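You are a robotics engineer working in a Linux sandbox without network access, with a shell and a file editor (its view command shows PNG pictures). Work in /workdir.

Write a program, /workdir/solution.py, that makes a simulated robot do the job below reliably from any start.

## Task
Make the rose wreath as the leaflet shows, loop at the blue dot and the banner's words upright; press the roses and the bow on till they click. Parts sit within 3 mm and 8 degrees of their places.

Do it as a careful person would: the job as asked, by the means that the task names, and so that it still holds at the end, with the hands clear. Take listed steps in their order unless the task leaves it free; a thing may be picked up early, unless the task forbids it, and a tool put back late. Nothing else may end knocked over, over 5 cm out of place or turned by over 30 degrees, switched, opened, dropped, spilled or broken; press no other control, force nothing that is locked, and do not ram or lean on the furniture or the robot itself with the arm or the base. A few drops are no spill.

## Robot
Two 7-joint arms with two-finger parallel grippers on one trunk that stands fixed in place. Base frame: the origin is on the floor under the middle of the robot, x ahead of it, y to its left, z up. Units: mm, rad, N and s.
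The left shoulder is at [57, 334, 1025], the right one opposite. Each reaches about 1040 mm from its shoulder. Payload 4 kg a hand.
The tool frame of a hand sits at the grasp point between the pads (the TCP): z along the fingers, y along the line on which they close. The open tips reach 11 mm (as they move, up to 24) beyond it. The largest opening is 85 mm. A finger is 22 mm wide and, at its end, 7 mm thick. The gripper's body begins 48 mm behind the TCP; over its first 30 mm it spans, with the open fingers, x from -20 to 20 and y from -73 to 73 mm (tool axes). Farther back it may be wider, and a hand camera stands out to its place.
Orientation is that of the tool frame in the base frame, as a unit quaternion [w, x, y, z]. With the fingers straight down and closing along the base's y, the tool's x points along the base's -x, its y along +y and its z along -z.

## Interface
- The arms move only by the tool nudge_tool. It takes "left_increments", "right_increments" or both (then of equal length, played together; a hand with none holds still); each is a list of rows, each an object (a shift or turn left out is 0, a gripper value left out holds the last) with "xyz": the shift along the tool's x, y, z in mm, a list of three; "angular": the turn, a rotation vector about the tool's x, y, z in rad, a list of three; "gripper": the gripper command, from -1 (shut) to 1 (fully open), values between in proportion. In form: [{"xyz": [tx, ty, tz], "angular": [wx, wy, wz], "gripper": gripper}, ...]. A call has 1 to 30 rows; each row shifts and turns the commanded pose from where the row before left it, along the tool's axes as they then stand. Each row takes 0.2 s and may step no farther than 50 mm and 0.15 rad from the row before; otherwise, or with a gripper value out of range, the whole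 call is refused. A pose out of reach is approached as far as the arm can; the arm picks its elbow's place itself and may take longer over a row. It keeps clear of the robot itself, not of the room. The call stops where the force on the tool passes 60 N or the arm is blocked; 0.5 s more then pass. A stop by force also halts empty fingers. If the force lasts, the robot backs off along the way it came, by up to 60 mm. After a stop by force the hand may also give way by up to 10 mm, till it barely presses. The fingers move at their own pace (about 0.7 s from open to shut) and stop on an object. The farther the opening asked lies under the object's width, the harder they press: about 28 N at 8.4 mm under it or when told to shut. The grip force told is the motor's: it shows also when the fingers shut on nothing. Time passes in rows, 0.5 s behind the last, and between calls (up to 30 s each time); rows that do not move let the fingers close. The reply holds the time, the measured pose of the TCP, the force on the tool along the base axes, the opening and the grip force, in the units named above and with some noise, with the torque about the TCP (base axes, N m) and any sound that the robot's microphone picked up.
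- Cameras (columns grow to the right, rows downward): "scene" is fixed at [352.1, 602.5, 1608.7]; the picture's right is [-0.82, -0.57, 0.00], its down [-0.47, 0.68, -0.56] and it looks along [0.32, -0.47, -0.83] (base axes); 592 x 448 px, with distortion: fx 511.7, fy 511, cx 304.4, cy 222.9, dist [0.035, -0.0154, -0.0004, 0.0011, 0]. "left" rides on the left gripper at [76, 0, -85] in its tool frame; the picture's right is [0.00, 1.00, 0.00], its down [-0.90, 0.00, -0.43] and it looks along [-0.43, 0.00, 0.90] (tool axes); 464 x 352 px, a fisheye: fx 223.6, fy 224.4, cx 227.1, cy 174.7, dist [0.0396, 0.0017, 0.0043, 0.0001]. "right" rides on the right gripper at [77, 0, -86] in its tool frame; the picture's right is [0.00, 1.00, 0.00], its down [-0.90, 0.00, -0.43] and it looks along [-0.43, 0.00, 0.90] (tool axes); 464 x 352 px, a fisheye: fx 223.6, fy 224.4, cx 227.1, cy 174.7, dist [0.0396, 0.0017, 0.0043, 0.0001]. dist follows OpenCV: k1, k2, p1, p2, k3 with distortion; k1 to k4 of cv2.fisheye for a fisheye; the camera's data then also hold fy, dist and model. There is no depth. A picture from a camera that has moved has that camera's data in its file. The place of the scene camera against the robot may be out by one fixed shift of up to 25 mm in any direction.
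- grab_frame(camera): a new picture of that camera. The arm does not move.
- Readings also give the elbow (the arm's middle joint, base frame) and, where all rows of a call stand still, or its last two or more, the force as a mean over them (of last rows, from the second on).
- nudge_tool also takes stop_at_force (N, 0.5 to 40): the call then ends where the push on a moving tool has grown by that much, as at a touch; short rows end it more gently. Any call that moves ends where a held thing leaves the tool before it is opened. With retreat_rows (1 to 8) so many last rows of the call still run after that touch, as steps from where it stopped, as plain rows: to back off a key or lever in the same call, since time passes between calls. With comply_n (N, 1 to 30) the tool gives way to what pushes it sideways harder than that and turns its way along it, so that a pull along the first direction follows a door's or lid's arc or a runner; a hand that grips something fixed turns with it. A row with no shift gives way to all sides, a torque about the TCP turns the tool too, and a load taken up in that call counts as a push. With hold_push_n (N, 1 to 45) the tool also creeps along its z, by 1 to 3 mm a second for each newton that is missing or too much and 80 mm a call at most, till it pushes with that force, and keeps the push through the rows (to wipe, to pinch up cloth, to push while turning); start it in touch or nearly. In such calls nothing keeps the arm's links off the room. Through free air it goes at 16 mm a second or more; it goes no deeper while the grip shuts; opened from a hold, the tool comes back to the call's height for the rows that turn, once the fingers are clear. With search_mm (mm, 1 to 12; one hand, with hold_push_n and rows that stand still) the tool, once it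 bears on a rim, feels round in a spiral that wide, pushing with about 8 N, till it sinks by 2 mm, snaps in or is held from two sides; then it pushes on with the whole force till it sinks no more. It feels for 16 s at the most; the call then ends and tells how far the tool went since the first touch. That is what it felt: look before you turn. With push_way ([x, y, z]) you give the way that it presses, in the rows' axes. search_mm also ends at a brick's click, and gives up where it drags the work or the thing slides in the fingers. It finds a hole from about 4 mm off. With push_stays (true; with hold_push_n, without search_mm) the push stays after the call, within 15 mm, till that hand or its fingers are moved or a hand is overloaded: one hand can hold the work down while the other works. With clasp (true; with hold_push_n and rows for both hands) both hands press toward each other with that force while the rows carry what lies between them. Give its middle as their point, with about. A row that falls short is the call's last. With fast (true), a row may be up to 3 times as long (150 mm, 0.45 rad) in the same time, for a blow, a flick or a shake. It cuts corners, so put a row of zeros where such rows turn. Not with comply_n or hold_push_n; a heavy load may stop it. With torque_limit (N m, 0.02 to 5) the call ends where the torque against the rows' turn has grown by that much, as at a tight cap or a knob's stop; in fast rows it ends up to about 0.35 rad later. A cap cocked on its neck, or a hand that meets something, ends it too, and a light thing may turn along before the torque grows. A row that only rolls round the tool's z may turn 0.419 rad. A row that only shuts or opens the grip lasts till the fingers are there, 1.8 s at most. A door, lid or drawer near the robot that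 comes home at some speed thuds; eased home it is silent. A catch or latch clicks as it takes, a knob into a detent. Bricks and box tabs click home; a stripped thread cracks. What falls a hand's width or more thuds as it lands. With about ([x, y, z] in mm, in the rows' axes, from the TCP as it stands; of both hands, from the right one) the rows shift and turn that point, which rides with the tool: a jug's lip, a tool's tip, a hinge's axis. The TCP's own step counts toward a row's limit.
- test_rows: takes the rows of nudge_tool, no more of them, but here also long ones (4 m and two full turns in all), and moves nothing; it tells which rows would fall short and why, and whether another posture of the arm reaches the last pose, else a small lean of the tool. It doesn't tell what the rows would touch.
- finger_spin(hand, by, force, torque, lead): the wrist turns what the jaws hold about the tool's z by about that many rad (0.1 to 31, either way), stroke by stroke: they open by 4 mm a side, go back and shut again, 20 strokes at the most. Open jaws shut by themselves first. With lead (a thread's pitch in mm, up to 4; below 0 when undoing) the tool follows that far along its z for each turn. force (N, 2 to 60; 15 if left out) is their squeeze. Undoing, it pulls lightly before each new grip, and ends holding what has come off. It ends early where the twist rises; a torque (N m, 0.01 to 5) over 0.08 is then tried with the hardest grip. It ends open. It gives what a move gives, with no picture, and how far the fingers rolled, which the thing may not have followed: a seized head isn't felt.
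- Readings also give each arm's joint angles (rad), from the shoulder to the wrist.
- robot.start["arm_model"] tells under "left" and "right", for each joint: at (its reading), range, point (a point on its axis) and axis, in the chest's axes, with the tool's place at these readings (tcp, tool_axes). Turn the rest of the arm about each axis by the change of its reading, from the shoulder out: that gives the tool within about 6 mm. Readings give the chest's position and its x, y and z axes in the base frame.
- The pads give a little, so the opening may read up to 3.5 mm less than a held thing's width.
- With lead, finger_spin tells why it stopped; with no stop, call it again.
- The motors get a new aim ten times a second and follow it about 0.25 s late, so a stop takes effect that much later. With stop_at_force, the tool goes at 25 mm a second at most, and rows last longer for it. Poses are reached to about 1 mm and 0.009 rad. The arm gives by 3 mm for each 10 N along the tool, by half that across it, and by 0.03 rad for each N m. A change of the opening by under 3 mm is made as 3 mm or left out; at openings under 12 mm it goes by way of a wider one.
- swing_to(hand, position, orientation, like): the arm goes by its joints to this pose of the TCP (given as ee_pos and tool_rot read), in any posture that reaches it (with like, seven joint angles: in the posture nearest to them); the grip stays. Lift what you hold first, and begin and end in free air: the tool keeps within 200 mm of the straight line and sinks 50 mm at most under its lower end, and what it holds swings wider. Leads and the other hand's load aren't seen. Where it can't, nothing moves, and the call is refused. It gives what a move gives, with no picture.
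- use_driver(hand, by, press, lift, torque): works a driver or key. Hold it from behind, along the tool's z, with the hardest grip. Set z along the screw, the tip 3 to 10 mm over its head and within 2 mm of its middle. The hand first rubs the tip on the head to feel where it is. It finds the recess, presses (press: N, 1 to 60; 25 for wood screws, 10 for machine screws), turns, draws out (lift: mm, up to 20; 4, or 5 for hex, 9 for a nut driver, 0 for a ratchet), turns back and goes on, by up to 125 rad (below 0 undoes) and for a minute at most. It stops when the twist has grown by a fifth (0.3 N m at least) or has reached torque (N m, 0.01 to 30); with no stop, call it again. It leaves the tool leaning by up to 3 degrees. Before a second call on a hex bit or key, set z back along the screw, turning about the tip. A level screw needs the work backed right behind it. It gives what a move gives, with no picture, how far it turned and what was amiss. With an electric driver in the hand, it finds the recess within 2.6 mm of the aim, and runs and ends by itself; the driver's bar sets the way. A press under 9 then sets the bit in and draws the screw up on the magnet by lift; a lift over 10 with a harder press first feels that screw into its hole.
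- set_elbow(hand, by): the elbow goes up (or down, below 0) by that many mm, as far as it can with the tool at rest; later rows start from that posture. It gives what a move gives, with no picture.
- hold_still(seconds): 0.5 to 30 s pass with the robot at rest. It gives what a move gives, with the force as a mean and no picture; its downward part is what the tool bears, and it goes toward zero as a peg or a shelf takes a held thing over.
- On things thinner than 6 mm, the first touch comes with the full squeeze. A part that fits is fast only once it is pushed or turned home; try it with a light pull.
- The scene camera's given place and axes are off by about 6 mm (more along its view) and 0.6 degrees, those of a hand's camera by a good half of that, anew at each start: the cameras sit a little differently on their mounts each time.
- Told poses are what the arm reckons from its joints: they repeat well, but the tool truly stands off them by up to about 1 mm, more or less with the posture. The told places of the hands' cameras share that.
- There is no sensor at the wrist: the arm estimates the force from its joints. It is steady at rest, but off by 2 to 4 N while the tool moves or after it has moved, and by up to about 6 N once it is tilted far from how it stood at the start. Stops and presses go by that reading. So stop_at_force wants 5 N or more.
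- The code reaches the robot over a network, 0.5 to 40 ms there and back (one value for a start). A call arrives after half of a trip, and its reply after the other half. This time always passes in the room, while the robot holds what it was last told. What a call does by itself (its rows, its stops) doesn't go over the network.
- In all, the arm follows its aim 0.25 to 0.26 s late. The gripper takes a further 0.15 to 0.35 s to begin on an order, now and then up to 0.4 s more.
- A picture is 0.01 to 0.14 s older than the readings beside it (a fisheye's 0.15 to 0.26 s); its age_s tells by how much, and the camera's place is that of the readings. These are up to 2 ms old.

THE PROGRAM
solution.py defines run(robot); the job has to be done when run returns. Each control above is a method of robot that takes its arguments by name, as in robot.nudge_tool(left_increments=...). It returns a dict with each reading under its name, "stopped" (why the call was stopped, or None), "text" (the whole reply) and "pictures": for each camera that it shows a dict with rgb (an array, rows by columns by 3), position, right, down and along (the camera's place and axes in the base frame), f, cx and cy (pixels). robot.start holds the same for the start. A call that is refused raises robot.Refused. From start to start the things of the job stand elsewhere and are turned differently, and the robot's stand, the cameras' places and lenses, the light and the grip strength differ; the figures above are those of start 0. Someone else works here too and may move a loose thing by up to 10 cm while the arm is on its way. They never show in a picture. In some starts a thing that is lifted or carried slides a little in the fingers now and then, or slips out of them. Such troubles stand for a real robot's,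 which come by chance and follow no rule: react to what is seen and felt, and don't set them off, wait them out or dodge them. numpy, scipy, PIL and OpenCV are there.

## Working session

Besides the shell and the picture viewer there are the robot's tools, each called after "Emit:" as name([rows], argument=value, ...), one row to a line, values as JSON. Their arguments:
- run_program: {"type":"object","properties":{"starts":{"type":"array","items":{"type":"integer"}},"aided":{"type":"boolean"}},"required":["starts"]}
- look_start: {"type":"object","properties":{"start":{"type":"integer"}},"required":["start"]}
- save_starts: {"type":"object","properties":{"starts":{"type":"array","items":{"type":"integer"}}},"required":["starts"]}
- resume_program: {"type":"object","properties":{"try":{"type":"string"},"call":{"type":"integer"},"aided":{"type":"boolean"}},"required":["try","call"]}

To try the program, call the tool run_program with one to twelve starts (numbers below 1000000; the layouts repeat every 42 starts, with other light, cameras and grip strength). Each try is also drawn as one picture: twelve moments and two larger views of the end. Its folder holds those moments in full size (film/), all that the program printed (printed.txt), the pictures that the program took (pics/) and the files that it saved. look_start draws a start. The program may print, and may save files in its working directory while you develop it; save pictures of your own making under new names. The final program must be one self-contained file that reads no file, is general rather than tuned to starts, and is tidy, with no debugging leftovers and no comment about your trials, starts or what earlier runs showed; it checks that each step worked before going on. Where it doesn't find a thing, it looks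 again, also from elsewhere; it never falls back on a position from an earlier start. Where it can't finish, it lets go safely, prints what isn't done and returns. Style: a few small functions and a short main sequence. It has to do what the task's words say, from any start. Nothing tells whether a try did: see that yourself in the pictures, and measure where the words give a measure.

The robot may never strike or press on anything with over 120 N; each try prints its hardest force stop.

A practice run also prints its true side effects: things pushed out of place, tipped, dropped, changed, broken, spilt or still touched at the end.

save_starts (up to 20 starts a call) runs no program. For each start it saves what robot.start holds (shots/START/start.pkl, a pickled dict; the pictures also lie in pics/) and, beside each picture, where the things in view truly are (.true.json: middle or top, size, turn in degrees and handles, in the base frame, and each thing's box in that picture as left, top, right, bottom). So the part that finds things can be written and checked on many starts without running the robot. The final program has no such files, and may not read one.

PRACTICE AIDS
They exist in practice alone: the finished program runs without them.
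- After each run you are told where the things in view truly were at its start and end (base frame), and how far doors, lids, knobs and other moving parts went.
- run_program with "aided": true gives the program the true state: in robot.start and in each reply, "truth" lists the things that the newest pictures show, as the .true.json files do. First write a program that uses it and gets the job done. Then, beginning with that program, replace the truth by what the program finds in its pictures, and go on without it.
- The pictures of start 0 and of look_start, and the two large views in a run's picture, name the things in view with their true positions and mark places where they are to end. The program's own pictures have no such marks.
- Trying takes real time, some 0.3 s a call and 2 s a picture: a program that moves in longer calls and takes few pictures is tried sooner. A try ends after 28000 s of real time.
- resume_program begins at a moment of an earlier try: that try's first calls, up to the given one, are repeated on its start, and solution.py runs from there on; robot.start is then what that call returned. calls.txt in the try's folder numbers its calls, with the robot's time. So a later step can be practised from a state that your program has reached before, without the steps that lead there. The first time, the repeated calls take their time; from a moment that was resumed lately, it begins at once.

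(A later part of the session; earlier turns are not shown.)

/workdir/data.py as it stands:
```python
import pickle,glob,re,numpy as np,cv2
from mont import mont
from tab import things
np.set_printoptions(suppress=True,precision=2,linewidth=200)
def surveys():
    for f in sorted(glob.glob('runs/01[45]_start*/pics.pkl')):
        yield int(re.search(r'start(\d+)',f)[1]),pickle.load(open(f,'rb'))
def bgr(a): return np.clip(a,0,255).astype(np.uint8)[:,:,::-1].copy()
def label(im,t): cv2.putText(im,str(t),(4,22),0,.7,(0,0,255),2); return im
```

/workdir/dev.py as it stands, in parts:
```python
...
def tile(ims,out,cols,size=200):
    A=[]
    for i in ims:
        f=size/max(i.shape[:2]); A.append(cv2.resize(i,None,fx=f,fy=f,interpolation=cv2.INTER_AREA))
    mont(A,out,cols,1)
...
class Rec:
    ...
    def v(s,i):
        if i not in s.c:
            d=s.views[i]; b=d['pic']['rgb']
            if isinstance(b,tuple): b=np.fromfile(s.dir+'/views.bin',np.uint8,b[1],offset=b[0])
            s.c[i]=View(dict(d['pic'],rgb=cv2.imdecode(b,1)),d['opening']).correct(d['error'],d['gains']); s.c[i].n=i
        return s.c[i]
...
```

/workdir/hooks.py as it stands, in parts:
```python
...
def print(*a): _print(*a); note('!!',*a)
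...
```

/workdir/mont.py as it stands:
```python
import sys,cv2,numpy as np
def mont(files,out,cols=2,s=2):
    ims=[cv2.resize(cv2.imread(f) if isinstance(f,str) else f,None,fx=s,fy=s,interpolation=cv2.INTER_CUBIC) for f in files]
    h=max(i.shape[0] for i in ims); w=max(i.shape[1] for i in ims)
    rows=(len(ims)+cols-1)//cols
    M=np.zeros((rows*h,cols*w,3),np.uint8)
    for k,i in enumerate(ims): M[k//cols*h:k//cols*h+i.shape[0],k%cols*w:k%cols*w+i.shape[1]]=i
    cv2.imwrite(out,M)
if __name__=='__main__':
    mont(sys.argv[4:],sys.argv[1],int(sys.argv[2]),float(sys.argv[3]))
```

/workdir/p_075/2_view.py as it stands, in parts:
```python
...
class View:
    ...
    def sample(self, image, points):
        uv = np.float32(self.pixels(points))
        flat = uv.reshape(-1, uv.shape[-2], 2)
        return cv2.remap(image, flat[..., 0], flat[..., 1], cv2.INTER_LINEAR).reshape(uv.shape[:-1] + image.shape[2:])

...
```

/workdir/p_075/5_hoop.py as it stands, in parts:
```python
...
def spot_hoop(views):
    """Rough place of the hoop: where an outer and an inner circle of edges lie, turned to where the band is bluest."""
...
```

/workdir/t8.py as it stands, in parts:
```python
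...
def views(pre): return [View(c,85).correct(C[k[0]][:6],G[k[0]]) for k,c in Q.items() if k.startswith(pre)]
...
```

```bash
cd /workdir; python - <<'E'
import json,glob
for s in (0,1,2):
  for cam in ('scene','left','right'):
    j=json.load(open(f'shots/{s}/pics/000_{cam}.true.json'))
    print(s,cam,[ (t['name'],t['centre'],t['size'],t['yaw'],t['tilt'],t['box']) for t in j['things'] if 'leafl' in t['name'] or 'card' in t['name'] or 'instr' in t['name']], sorted({t['name'] for t in j['things']}))
E
ls *.py | tr '\n' ' '; cat mv.py
```

```text
0 scene [] ['greeting banner', 'hanging loop', 'leaf pair', 'wreath hoop', 'wreath rose']
0 left [] ['greeting banner', 'hanging loop', 'leaf pair', 'wreath hoop', 'wreath rose']
0 right [] ['greeting banner', 'hanging loop', 'leaf pair', 'wreath hoop', 'wreath rose']
1 scene [] ['greeting banner', 'hanging loop', 'leaf pair', 'wreath hoop', 'wreath rose']
1 left [] ['greeting banner', 'hanging loop', 'leaf pair', 'wreath hoop', 'wreath rose']
1 right [] ['greeting banner', 'hanging loop', 'leaf pair', 'wreath hoop', 'wreath rose']
2 scene [] ['greeting banner', 'hanging loop', 'leaf pair', 'wreath hoop', 'wreath rose']
2 left [] ['greeting banner', 'hanging loop', 'leaf pair', 'wreath hoop', 'wreath rose']
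2 right [] ['greeting banner', 'hanging loop', 'leaf pair', 'wreath hoop', 'wreath rose']
base0.py calib0.py cam.py crops.py data.py dev.py e1.py ed.py ex.py exp2.py exp_tail.py exp_w.py fitbow.py hooks.py hull.py lf.py mkx.py mont.py mv.py ov.py reach.py solution.py st.py t1.py t10.py t11.py t12.py t13.py t14.py t15.py t16.py t17.py t18.py t19.py t2.py t20.py t21.py t22.py t23.py t24.py t25.py t26.py t27.py t28.py t29.py t3.py t30.py t31.py t32.py t33.py t34.py t35.py t36.py t37.py t38.py t39.py t4.py t40.py t41.py t42.py t43.py t44.py t45.py t46.py t47.py t48.py t49.py t5.py t50.py t51.py t52.py t53.py t54.py t55.py t56.py t57.py t58.py t6.py t60.py t61.py t62.py t63.py t64.py t65.py t66.py t67.py t68.py t7.py t8.py t9.py tab.py vf.py vv.py x1.py x2.py x3.py # mv.py run : things of the room that differ between the first and last film frame
import sys,glob,cv2,numpy as np
for pre in sys.argv[1:]:
  for d in sorted(glob.glob(f'/workdir/runs/{pre}*')):
    fs=sorted(glob.glob(d+'/film/*'))
    if len(fs)<2: continue
    a,b=(cv2.imread(f,0) for f in (fs[0],fs[-1]))
    sift=cv2.SIFT_create(); (ka,da),(kb,db)=sift.detectAndCompute(a,None),sift.detectAndCompute(b,None)
    m=[x for x,y in cv2.BFMatcher().knnMatch(da,db,k=2) if x.distance<.65*y.distance]
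    p=np.array([ka[x.queryIdx].pt for x in m]); q=np.array([kb[x.trainIdx].pt for x in m]); s=q-p; n=np.hypot(*s.T)
    mov=np.where(n>1.2)[0]; out=[]; used=set()
    for i in mov:
        if i in used: continue
        g=[j for j in mov if np.hypot(*(p[j]-p[i]))<70 and np.hypot(*(s[j]-s[i]))<max(1.5,.25*n[i])]
        if len(g)>=6 and not used&set(g): used|=set(g); out.append((len(g),p[g].mean(0).round().tolist(),s[g].mean(0).round(1).tolist()))
    print(d.split('/')[-1],(n<=1.2).sum(),out)
```

```bash
cd /workdir; cat lf.py; python - <<'E'
from PIL import Image
print(Image.open('runs/075_start341/film/00_0s.png').size)
E
```

```text
from cam import *; import pickle
from mont import mont
P=pickle.load(open('runs/005_start0/pics.pkl','rb'))
o=np.array([890,268,750.]); eu=np.array([0,-1.,0]); ev=np.array([.55,0,.835]); n=np.array([-.835,0,.55])
def view(k,u,v,half,res):
    N=int(2*half/res)
    return plane_view(P['lf%02d'%k],o+(u-half)*eu+(v+half)*ev,eu*res,-ev*res,N,N)[:,:,::-1]
mont([view(0,335,50,55,.125),view(5,185,50,55,.125),view(8,60,50,55,.125),view(14,360,215,55,.125)],'v/a.png',2,1)
(640, 400)
```

View /workdir/runs/075_start341/film/11_982s.png

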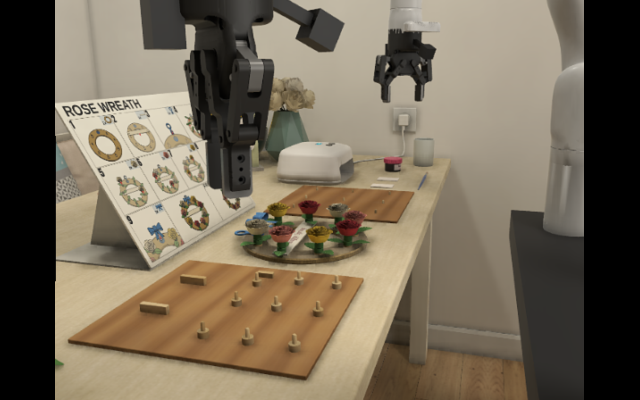

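```bash
cd /workdir; cat dev.py | head -40; cat mont.py; python - <<'E'
import cv2,numpy as np
ims=[cv2.imread(f'shots/{s}/pics/000_scene.png') for s in (0,1,2,3)]
cv2.imwrite('v/a.png',np.vstack([np.hstack(ims[:2]),np.hstack(ims[2:])]))
E
```

```text
import glob
for f in sorted(glob.glob('/workdir/p/[1-8]_*.py')): exec(compile(open(f).read()+'\n',f,'exec'))
from data import *
def hoop_gain(V,H):
    pts=np.r_[H[:2],760]+np.array([80,105.])[:,None,None]*unit(np.arange(0,360,6.))
    c=np.concatenate([v.sample(v.raw,pts)[v.sample(v.open,pts)>.9] for v in V]); l=np.median(np.log((c+1)/(c[:,1:2]+1)),0)
    return np.exp([.17,0,-.41]-l)
def show(p,pose,s=3):
    v=p.view; h,w=p.seen.shape[:2]; im=cv2.resize(bgr(v.rgb[p.low[1]:p.low[1]+h,p.low[0]:p.low[0]+w]*(.6+.4*p.weight[...,:1])),None,fx=s,fy=s,interpolation=cv2.INTER_CUBIC)
    d=p.drawn(pose)[0]; m=np.zeros((h,w,3),np.float32); m[...,:min(3,d.shape[2])]=p.seen[...,:3]*255
    m=cv2.resize(m.astype(np.uint8),None,fx=s,fy=s,interpolation=cv2.INTER_CUBIC)
    for c in range(d.shape[2]):
        cs,_=cv2.findContours(np.uint8(cv2.resize(d[...,c],None,fx=s,fy=s,interpolation=cv2.INTER_CUBIC)>.5),cv2.RETR_LIST,cv2.CHAIN_APPROX_NONE)
        cv2.drawContours(im,cs,-1,(255,0,255),1); cv2.drawContours(m,cs,-1,(0,0,255),1)
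    return im,m
def tile(ims,out,cols,size=200):
    A=[]
    for i in ims:
        f=size/max(i.shape[:2]); A.append(cv2.resize(i,None,fx=f,fy=f,interpolation=cv2.INTER_AREA))
    mont(A,out,cols,1)
def survey_views(s,P,n,pre):
    x=pickle.load(open('cal.pkl','rb'))[s,n][0]; g=hoop_gain([View(P[f'{n}h{i}'],85).mount(x[:6]) for i in range(10)],x[6:8])
    return [View(P[k],85).correct(x[:6],g) for k in P if k.startswith(pre)],np.r_[x[6:8],760]
KINDS={k.name:k for k in [BANNER,LOOP,LEAF,BOW]+ROSES}
class Rec:
    def __init__(s,run):
        s.dir=sorted(glob.glob(f'/workdir/runs/{run}*'))[-1] if '_' not in run else '/workdir/runs/'+run
        d=pickle.load(open(s.dir+'/rec.pkl','rb')); s.__dict__.update(d); s.c={}
    def v(s,i):
        if i not in s.c:
            d=s.views[i]; b=d['pic']['rgb']
            if isinstance(b,tuple): b=np.fromfile(s.dir+'/views.bin',np.uint8,b[1],offset=b[0])
            s.c[i]=View(dict(d['pic'],rgb=cv2.imdecode(b,1)),d['opening']).correct(d['error'],d['gains']); s.c[i].n=i
        return s.c[i]
def pf(a): return '<%.1f %.1f %.1f|%.0f %.1f %.1f>'%(*a[:3,3],*Rotation.from_matrix(a[:3,:3]).as_euler('ZYX',degrees=True))
def note(*a): print(*a,end=' ')
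import sys,cv2,numpy as np
def mont(files,out,cols=2,s=2):
    ims=[cv2.resize(cv2.imread(f) if isinstance(f,str) else f,None,fx=s,fy=s,interpolation=cv2.INTER_CUBIC) for f in files]
    h=max(i.shape[0] for i in ims); w=max(i.shape[1] for i in ims)
    rows=(len(ims)+cols-1)//cols
    M=np.zeros((rows*h,cols*w,3),np.uint8)
    for k,i in enumerate(ims): M[k//cols*h:k//cols*h+i.shape[0],k%cols*w:k%cols*w+i.shape[1]]=i
    cv2.imwrite(out,M)
if __name__=='__main__':
    mont(sys.argv[4:],sys.argv[1],int(sys.argv[2]),float(sys.argv[3]))
```

View /workdir/v/a.png

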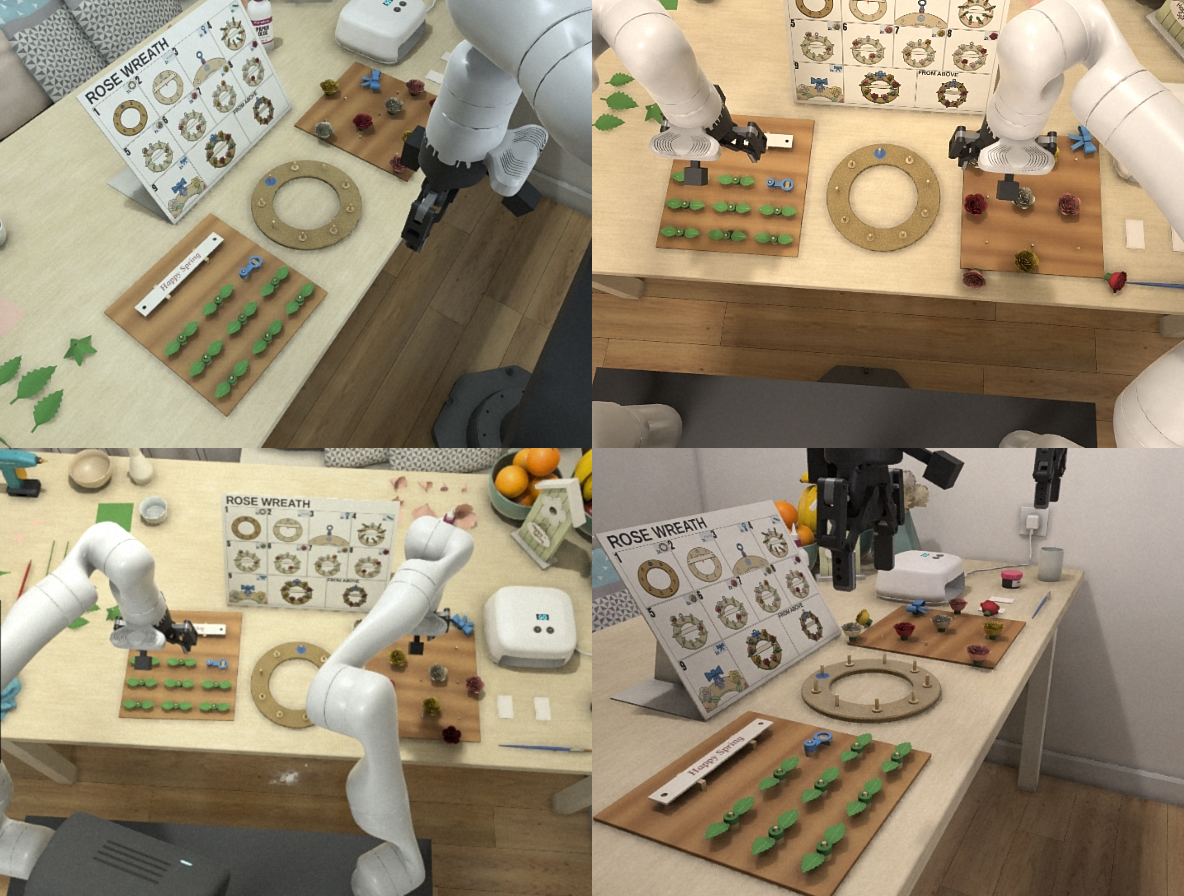

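```bash
cd /workdir; cat > t70.py <<'E'
from dev import *
import os
runs={}
for d in sorted(glob.glob('runs/0[67]*')):
    if os.path.exists(d+'/views.bin') and os.path.exists(d+'/rec.pkl') and os.path.getsize(d+'/views.bin')>2e7: runs[int(d.split('start')[1])%42]=d.split('/')[1]
print(len(runs),sorted(set(range(42))-set(runs)))
eu=np.array([0,-1.,0]); ev=np.array([.55,0,.835])
def rect(v,o):
    u,w=np.meshgrid(np.arange(-260,260,.7),np.arange(340,-40,-.7))
    g=o+u[...,None]*eu+w[...,None]*ev
    return np.uint8(np.clip(v.sample(v.rgb*v.open[...,None],g),0,255))[...,::-1]
sift=cv2.SIFT_create(); ref=None; out=[]
for k in sorted(runs):
    R=Rec(runs[k]); h,_=spot_hoop([R.v(0),R.v(1)]); o=np.array([h[0]+135,h[1],750.])
    pan=o+0*eu+50*ev
    c=[]
    for i,d in enumerate(R.views[:60]):
        p=d['pic']; r=pan-np.array(p['position']); n=np.linalg.norm(r)
        if r@np.array(p['along'])/n>.6 and r@np.array(p['down'])/n<.25: c.append((n/max(.1,r@np.array([.835,0,-.55])/n),i))
    ims=[rect(R.v(i),o) for _,i in sorted(c)[:4]]
    out.append((k,ims))
pickle.dump(out,open('v/lf.pkl','wb'))
tile([ims[0] for k,ims in out[:6] if ims],'v/a.png',3,420)
E
python t70.py
```

```text
34 [13, 18, 19, 26, 28, 33, 35, 41]
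```

View /workdir/v/a.png

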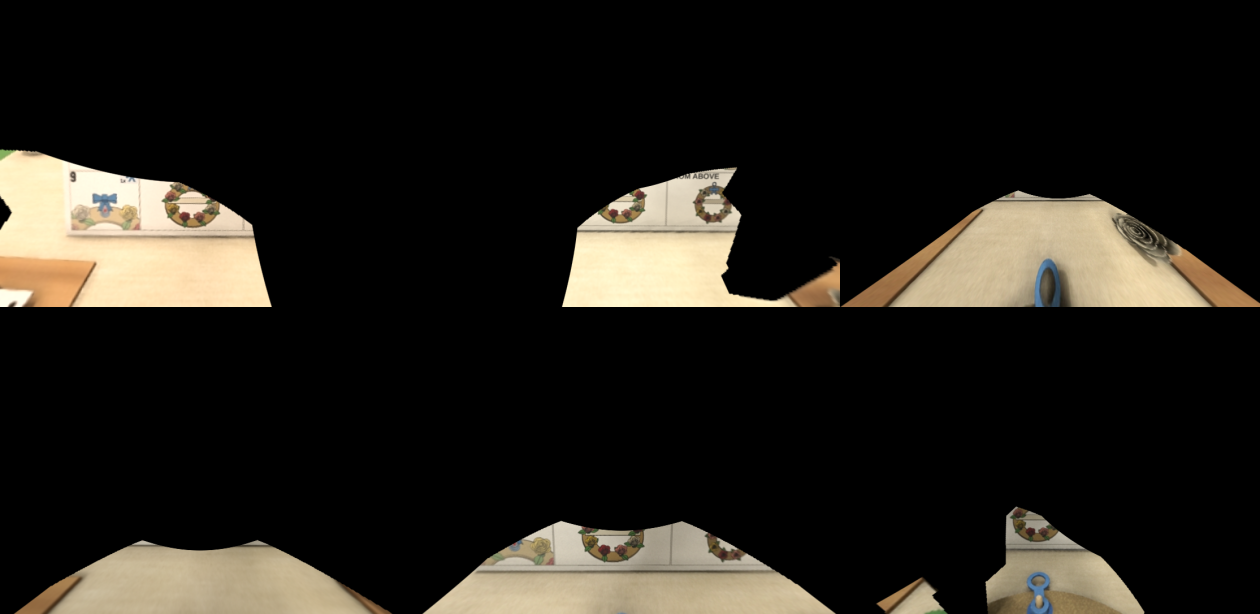

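```bash
cd /workdir; cat > t70.py <<'E'
import cv2,json,pickle,numpy as np
from mont import mont
eu=np.array([0,-1.,0]); ev=np.array([.55,0,.835])
def rect(s,res=1.):
    p=pickle.load(open(f'shots/{s}/start.pkl','rb'))['pictures']['scene']
    h=[t for t in json.load(open(f'shots/{s}/pics/000_scene.true.json'))['things'] if 'hoop' in t['name']]
    if not h: return None
    o=np.array([h[0]['centre'][0]+150,h[0]['centre'][1],750.])
    u,w=np.meshgrid(np.arange(-300,300,res),np.arange(380,-80,-res)); g=o+u[...,None]*eu+w[...,None]*ev
    q=(g-p['position'])@np.array([p['right'],p['down'],p['along']]).T
    uv=np.float32(q[...,:2]/q[...,2:]*p['f']+[p['cx'],p['cy']])
    return cv2.remap(p['rgb'][...,::-1].copy(),uv[...,0],uv[...,1],cv2.INTER_CUBIC)
ref=rect(0); sift=cv2.SIFT_create(contrastThreshold=.02); kr,dr=sift.detectAndCompute(ref,None); out=[]
cv2.imwrite('v/b.png',ref)
for s in range(42):
    im=rect(s); k,d=sift.detectAndCompute(im,None)
    m=[x for x,y in cv2.BFMatcher().knnMatch(d,dr,k=2) if x.distance<.8*y.distance]
    H,inl=cv2.estimateAffine2D(np.float32([k[x.queryIdx].pt for x in m]),np.float32([kr[x.trainIdx].pt for x in m]),ransacReprojThreshold=4)
    w=cv2.warpAffine(im,H,ref.shape[1::-1],flags=cv2.INTER_CUBIC); out.append(w)
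pickle.dump(out,open('v/lf.pkl','wb'))
E
python t70.py
```

```text
(no output)
```

View /workdir/v/b.png

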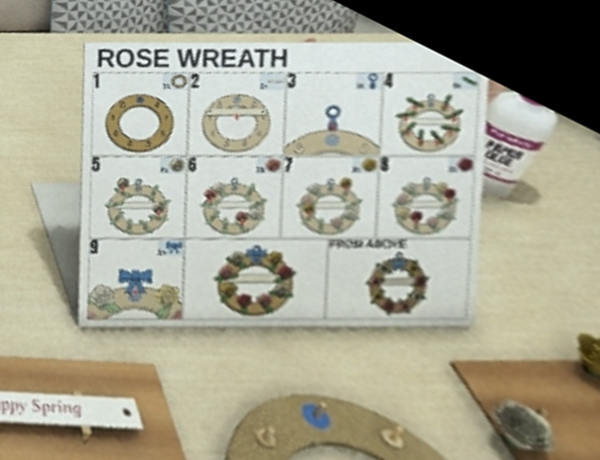

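```bash
cd /workdir; python - <<'E'
import pickle,cv2
from mont import mont
o=pickle.load(open('v/lf.pkl','rb'))
mont([w[236:326,205:305] for w in o],'v/a.png',7,1.8)
E
```

```text
(no output)
```

View /workdir/v/a.png

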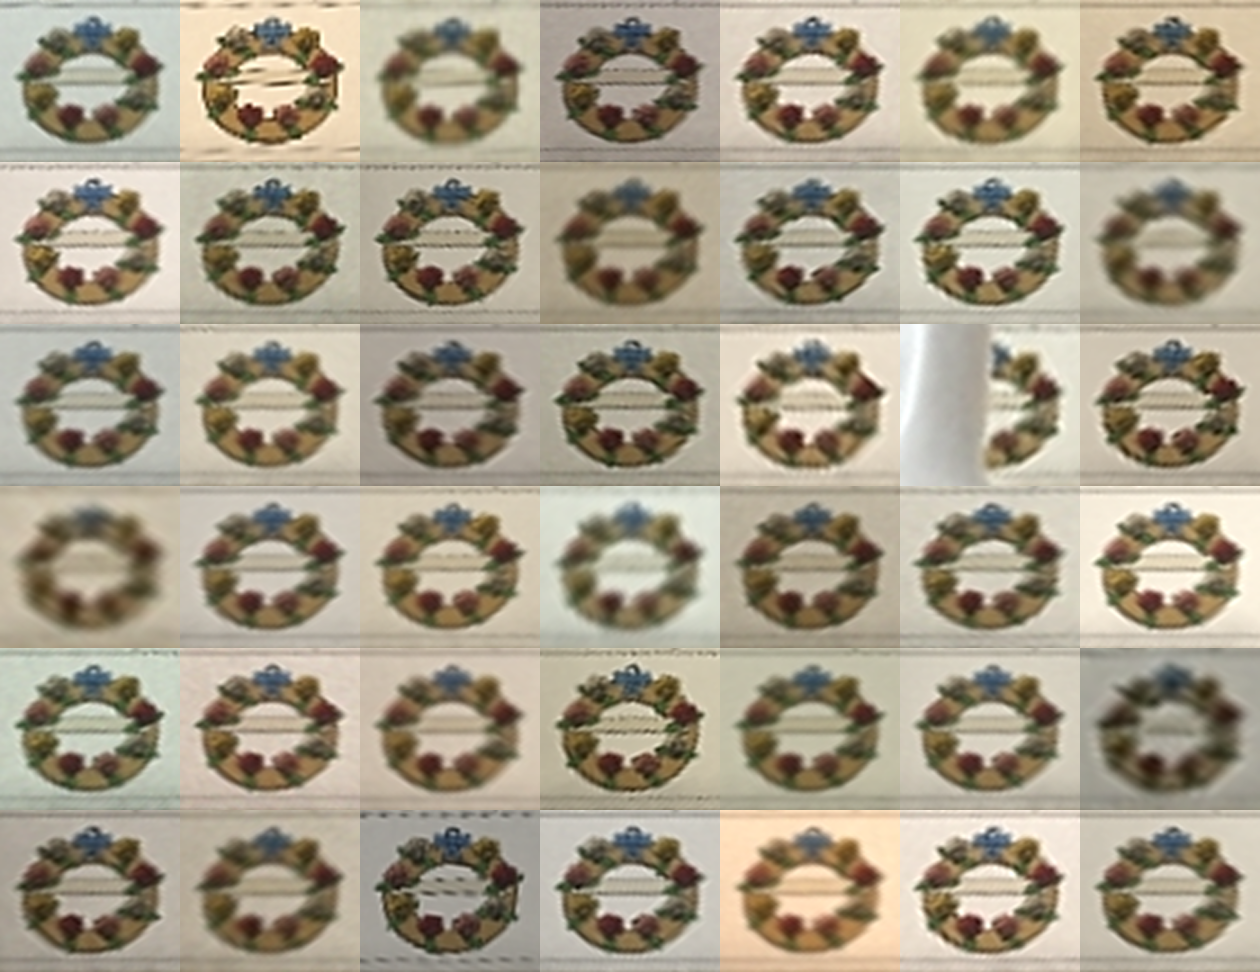

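```bash
cd /workdir; python - <<'E'
import json
print([[ (t['yaw'],t['tilt']) for t in json.load(open(f'shots/{s}/pics/000_scene.true.json'))['things'] if 'banner' in t['name']] for s in range(42)])
E
for f in p/*.py; do awk -v f=$f 'length>120{print f":"NR": "length}' $f; done | cut -d: -f1 | uniq -c
```

```text
[[(-93.0, 0)], [(-90.0, 0)], [(-88.0, 0)], [(-90.0, 0)], [(-90.0, 0)], [(-90.0, 0)], [(-93.0, 0)], [(-88.0, 0)], [(-94.0, 0)], [(-90.0, 0)], [(-90.0, 0)], [(-91.0, 0)], [(-90.0, 0)], [(-89.0, 0)], [(-94.0, 0)], [(-90.0, 0)], [(-87.0, 0)], [(-90.0, 0)], [(-90.0, 0)], [(-93.0, 0)], [(-90.0, 0)], [(-87.0, 0)], [(-89.0, 0)], [(-90.0, 0)], [(-88.0, 0)], [(-90.0, 0)], [(-91.0, 0)], [(-91.0, 0)], [(-88.0, 0)], [(-88.0, 0)], [(-90.0, 0)], [(-90.0, 0)], [(-90.0, 0)], [(-92.0, 0)], [(-97.0, 0)], [(-87.0, 0)], [(-92.0, 0)], [(-90.0, 0)], [(-90.0, 0)], [(-90.0, 0)], [(-90.0, 0)], [(-87.0, 0)]]
      4 p/2_view.py
      8 p/3_kinds.py
     14 p/4_fit.py
      6 p/5_hoop.py
     12 p/6_arm.py
     47 p/7_job.py
```

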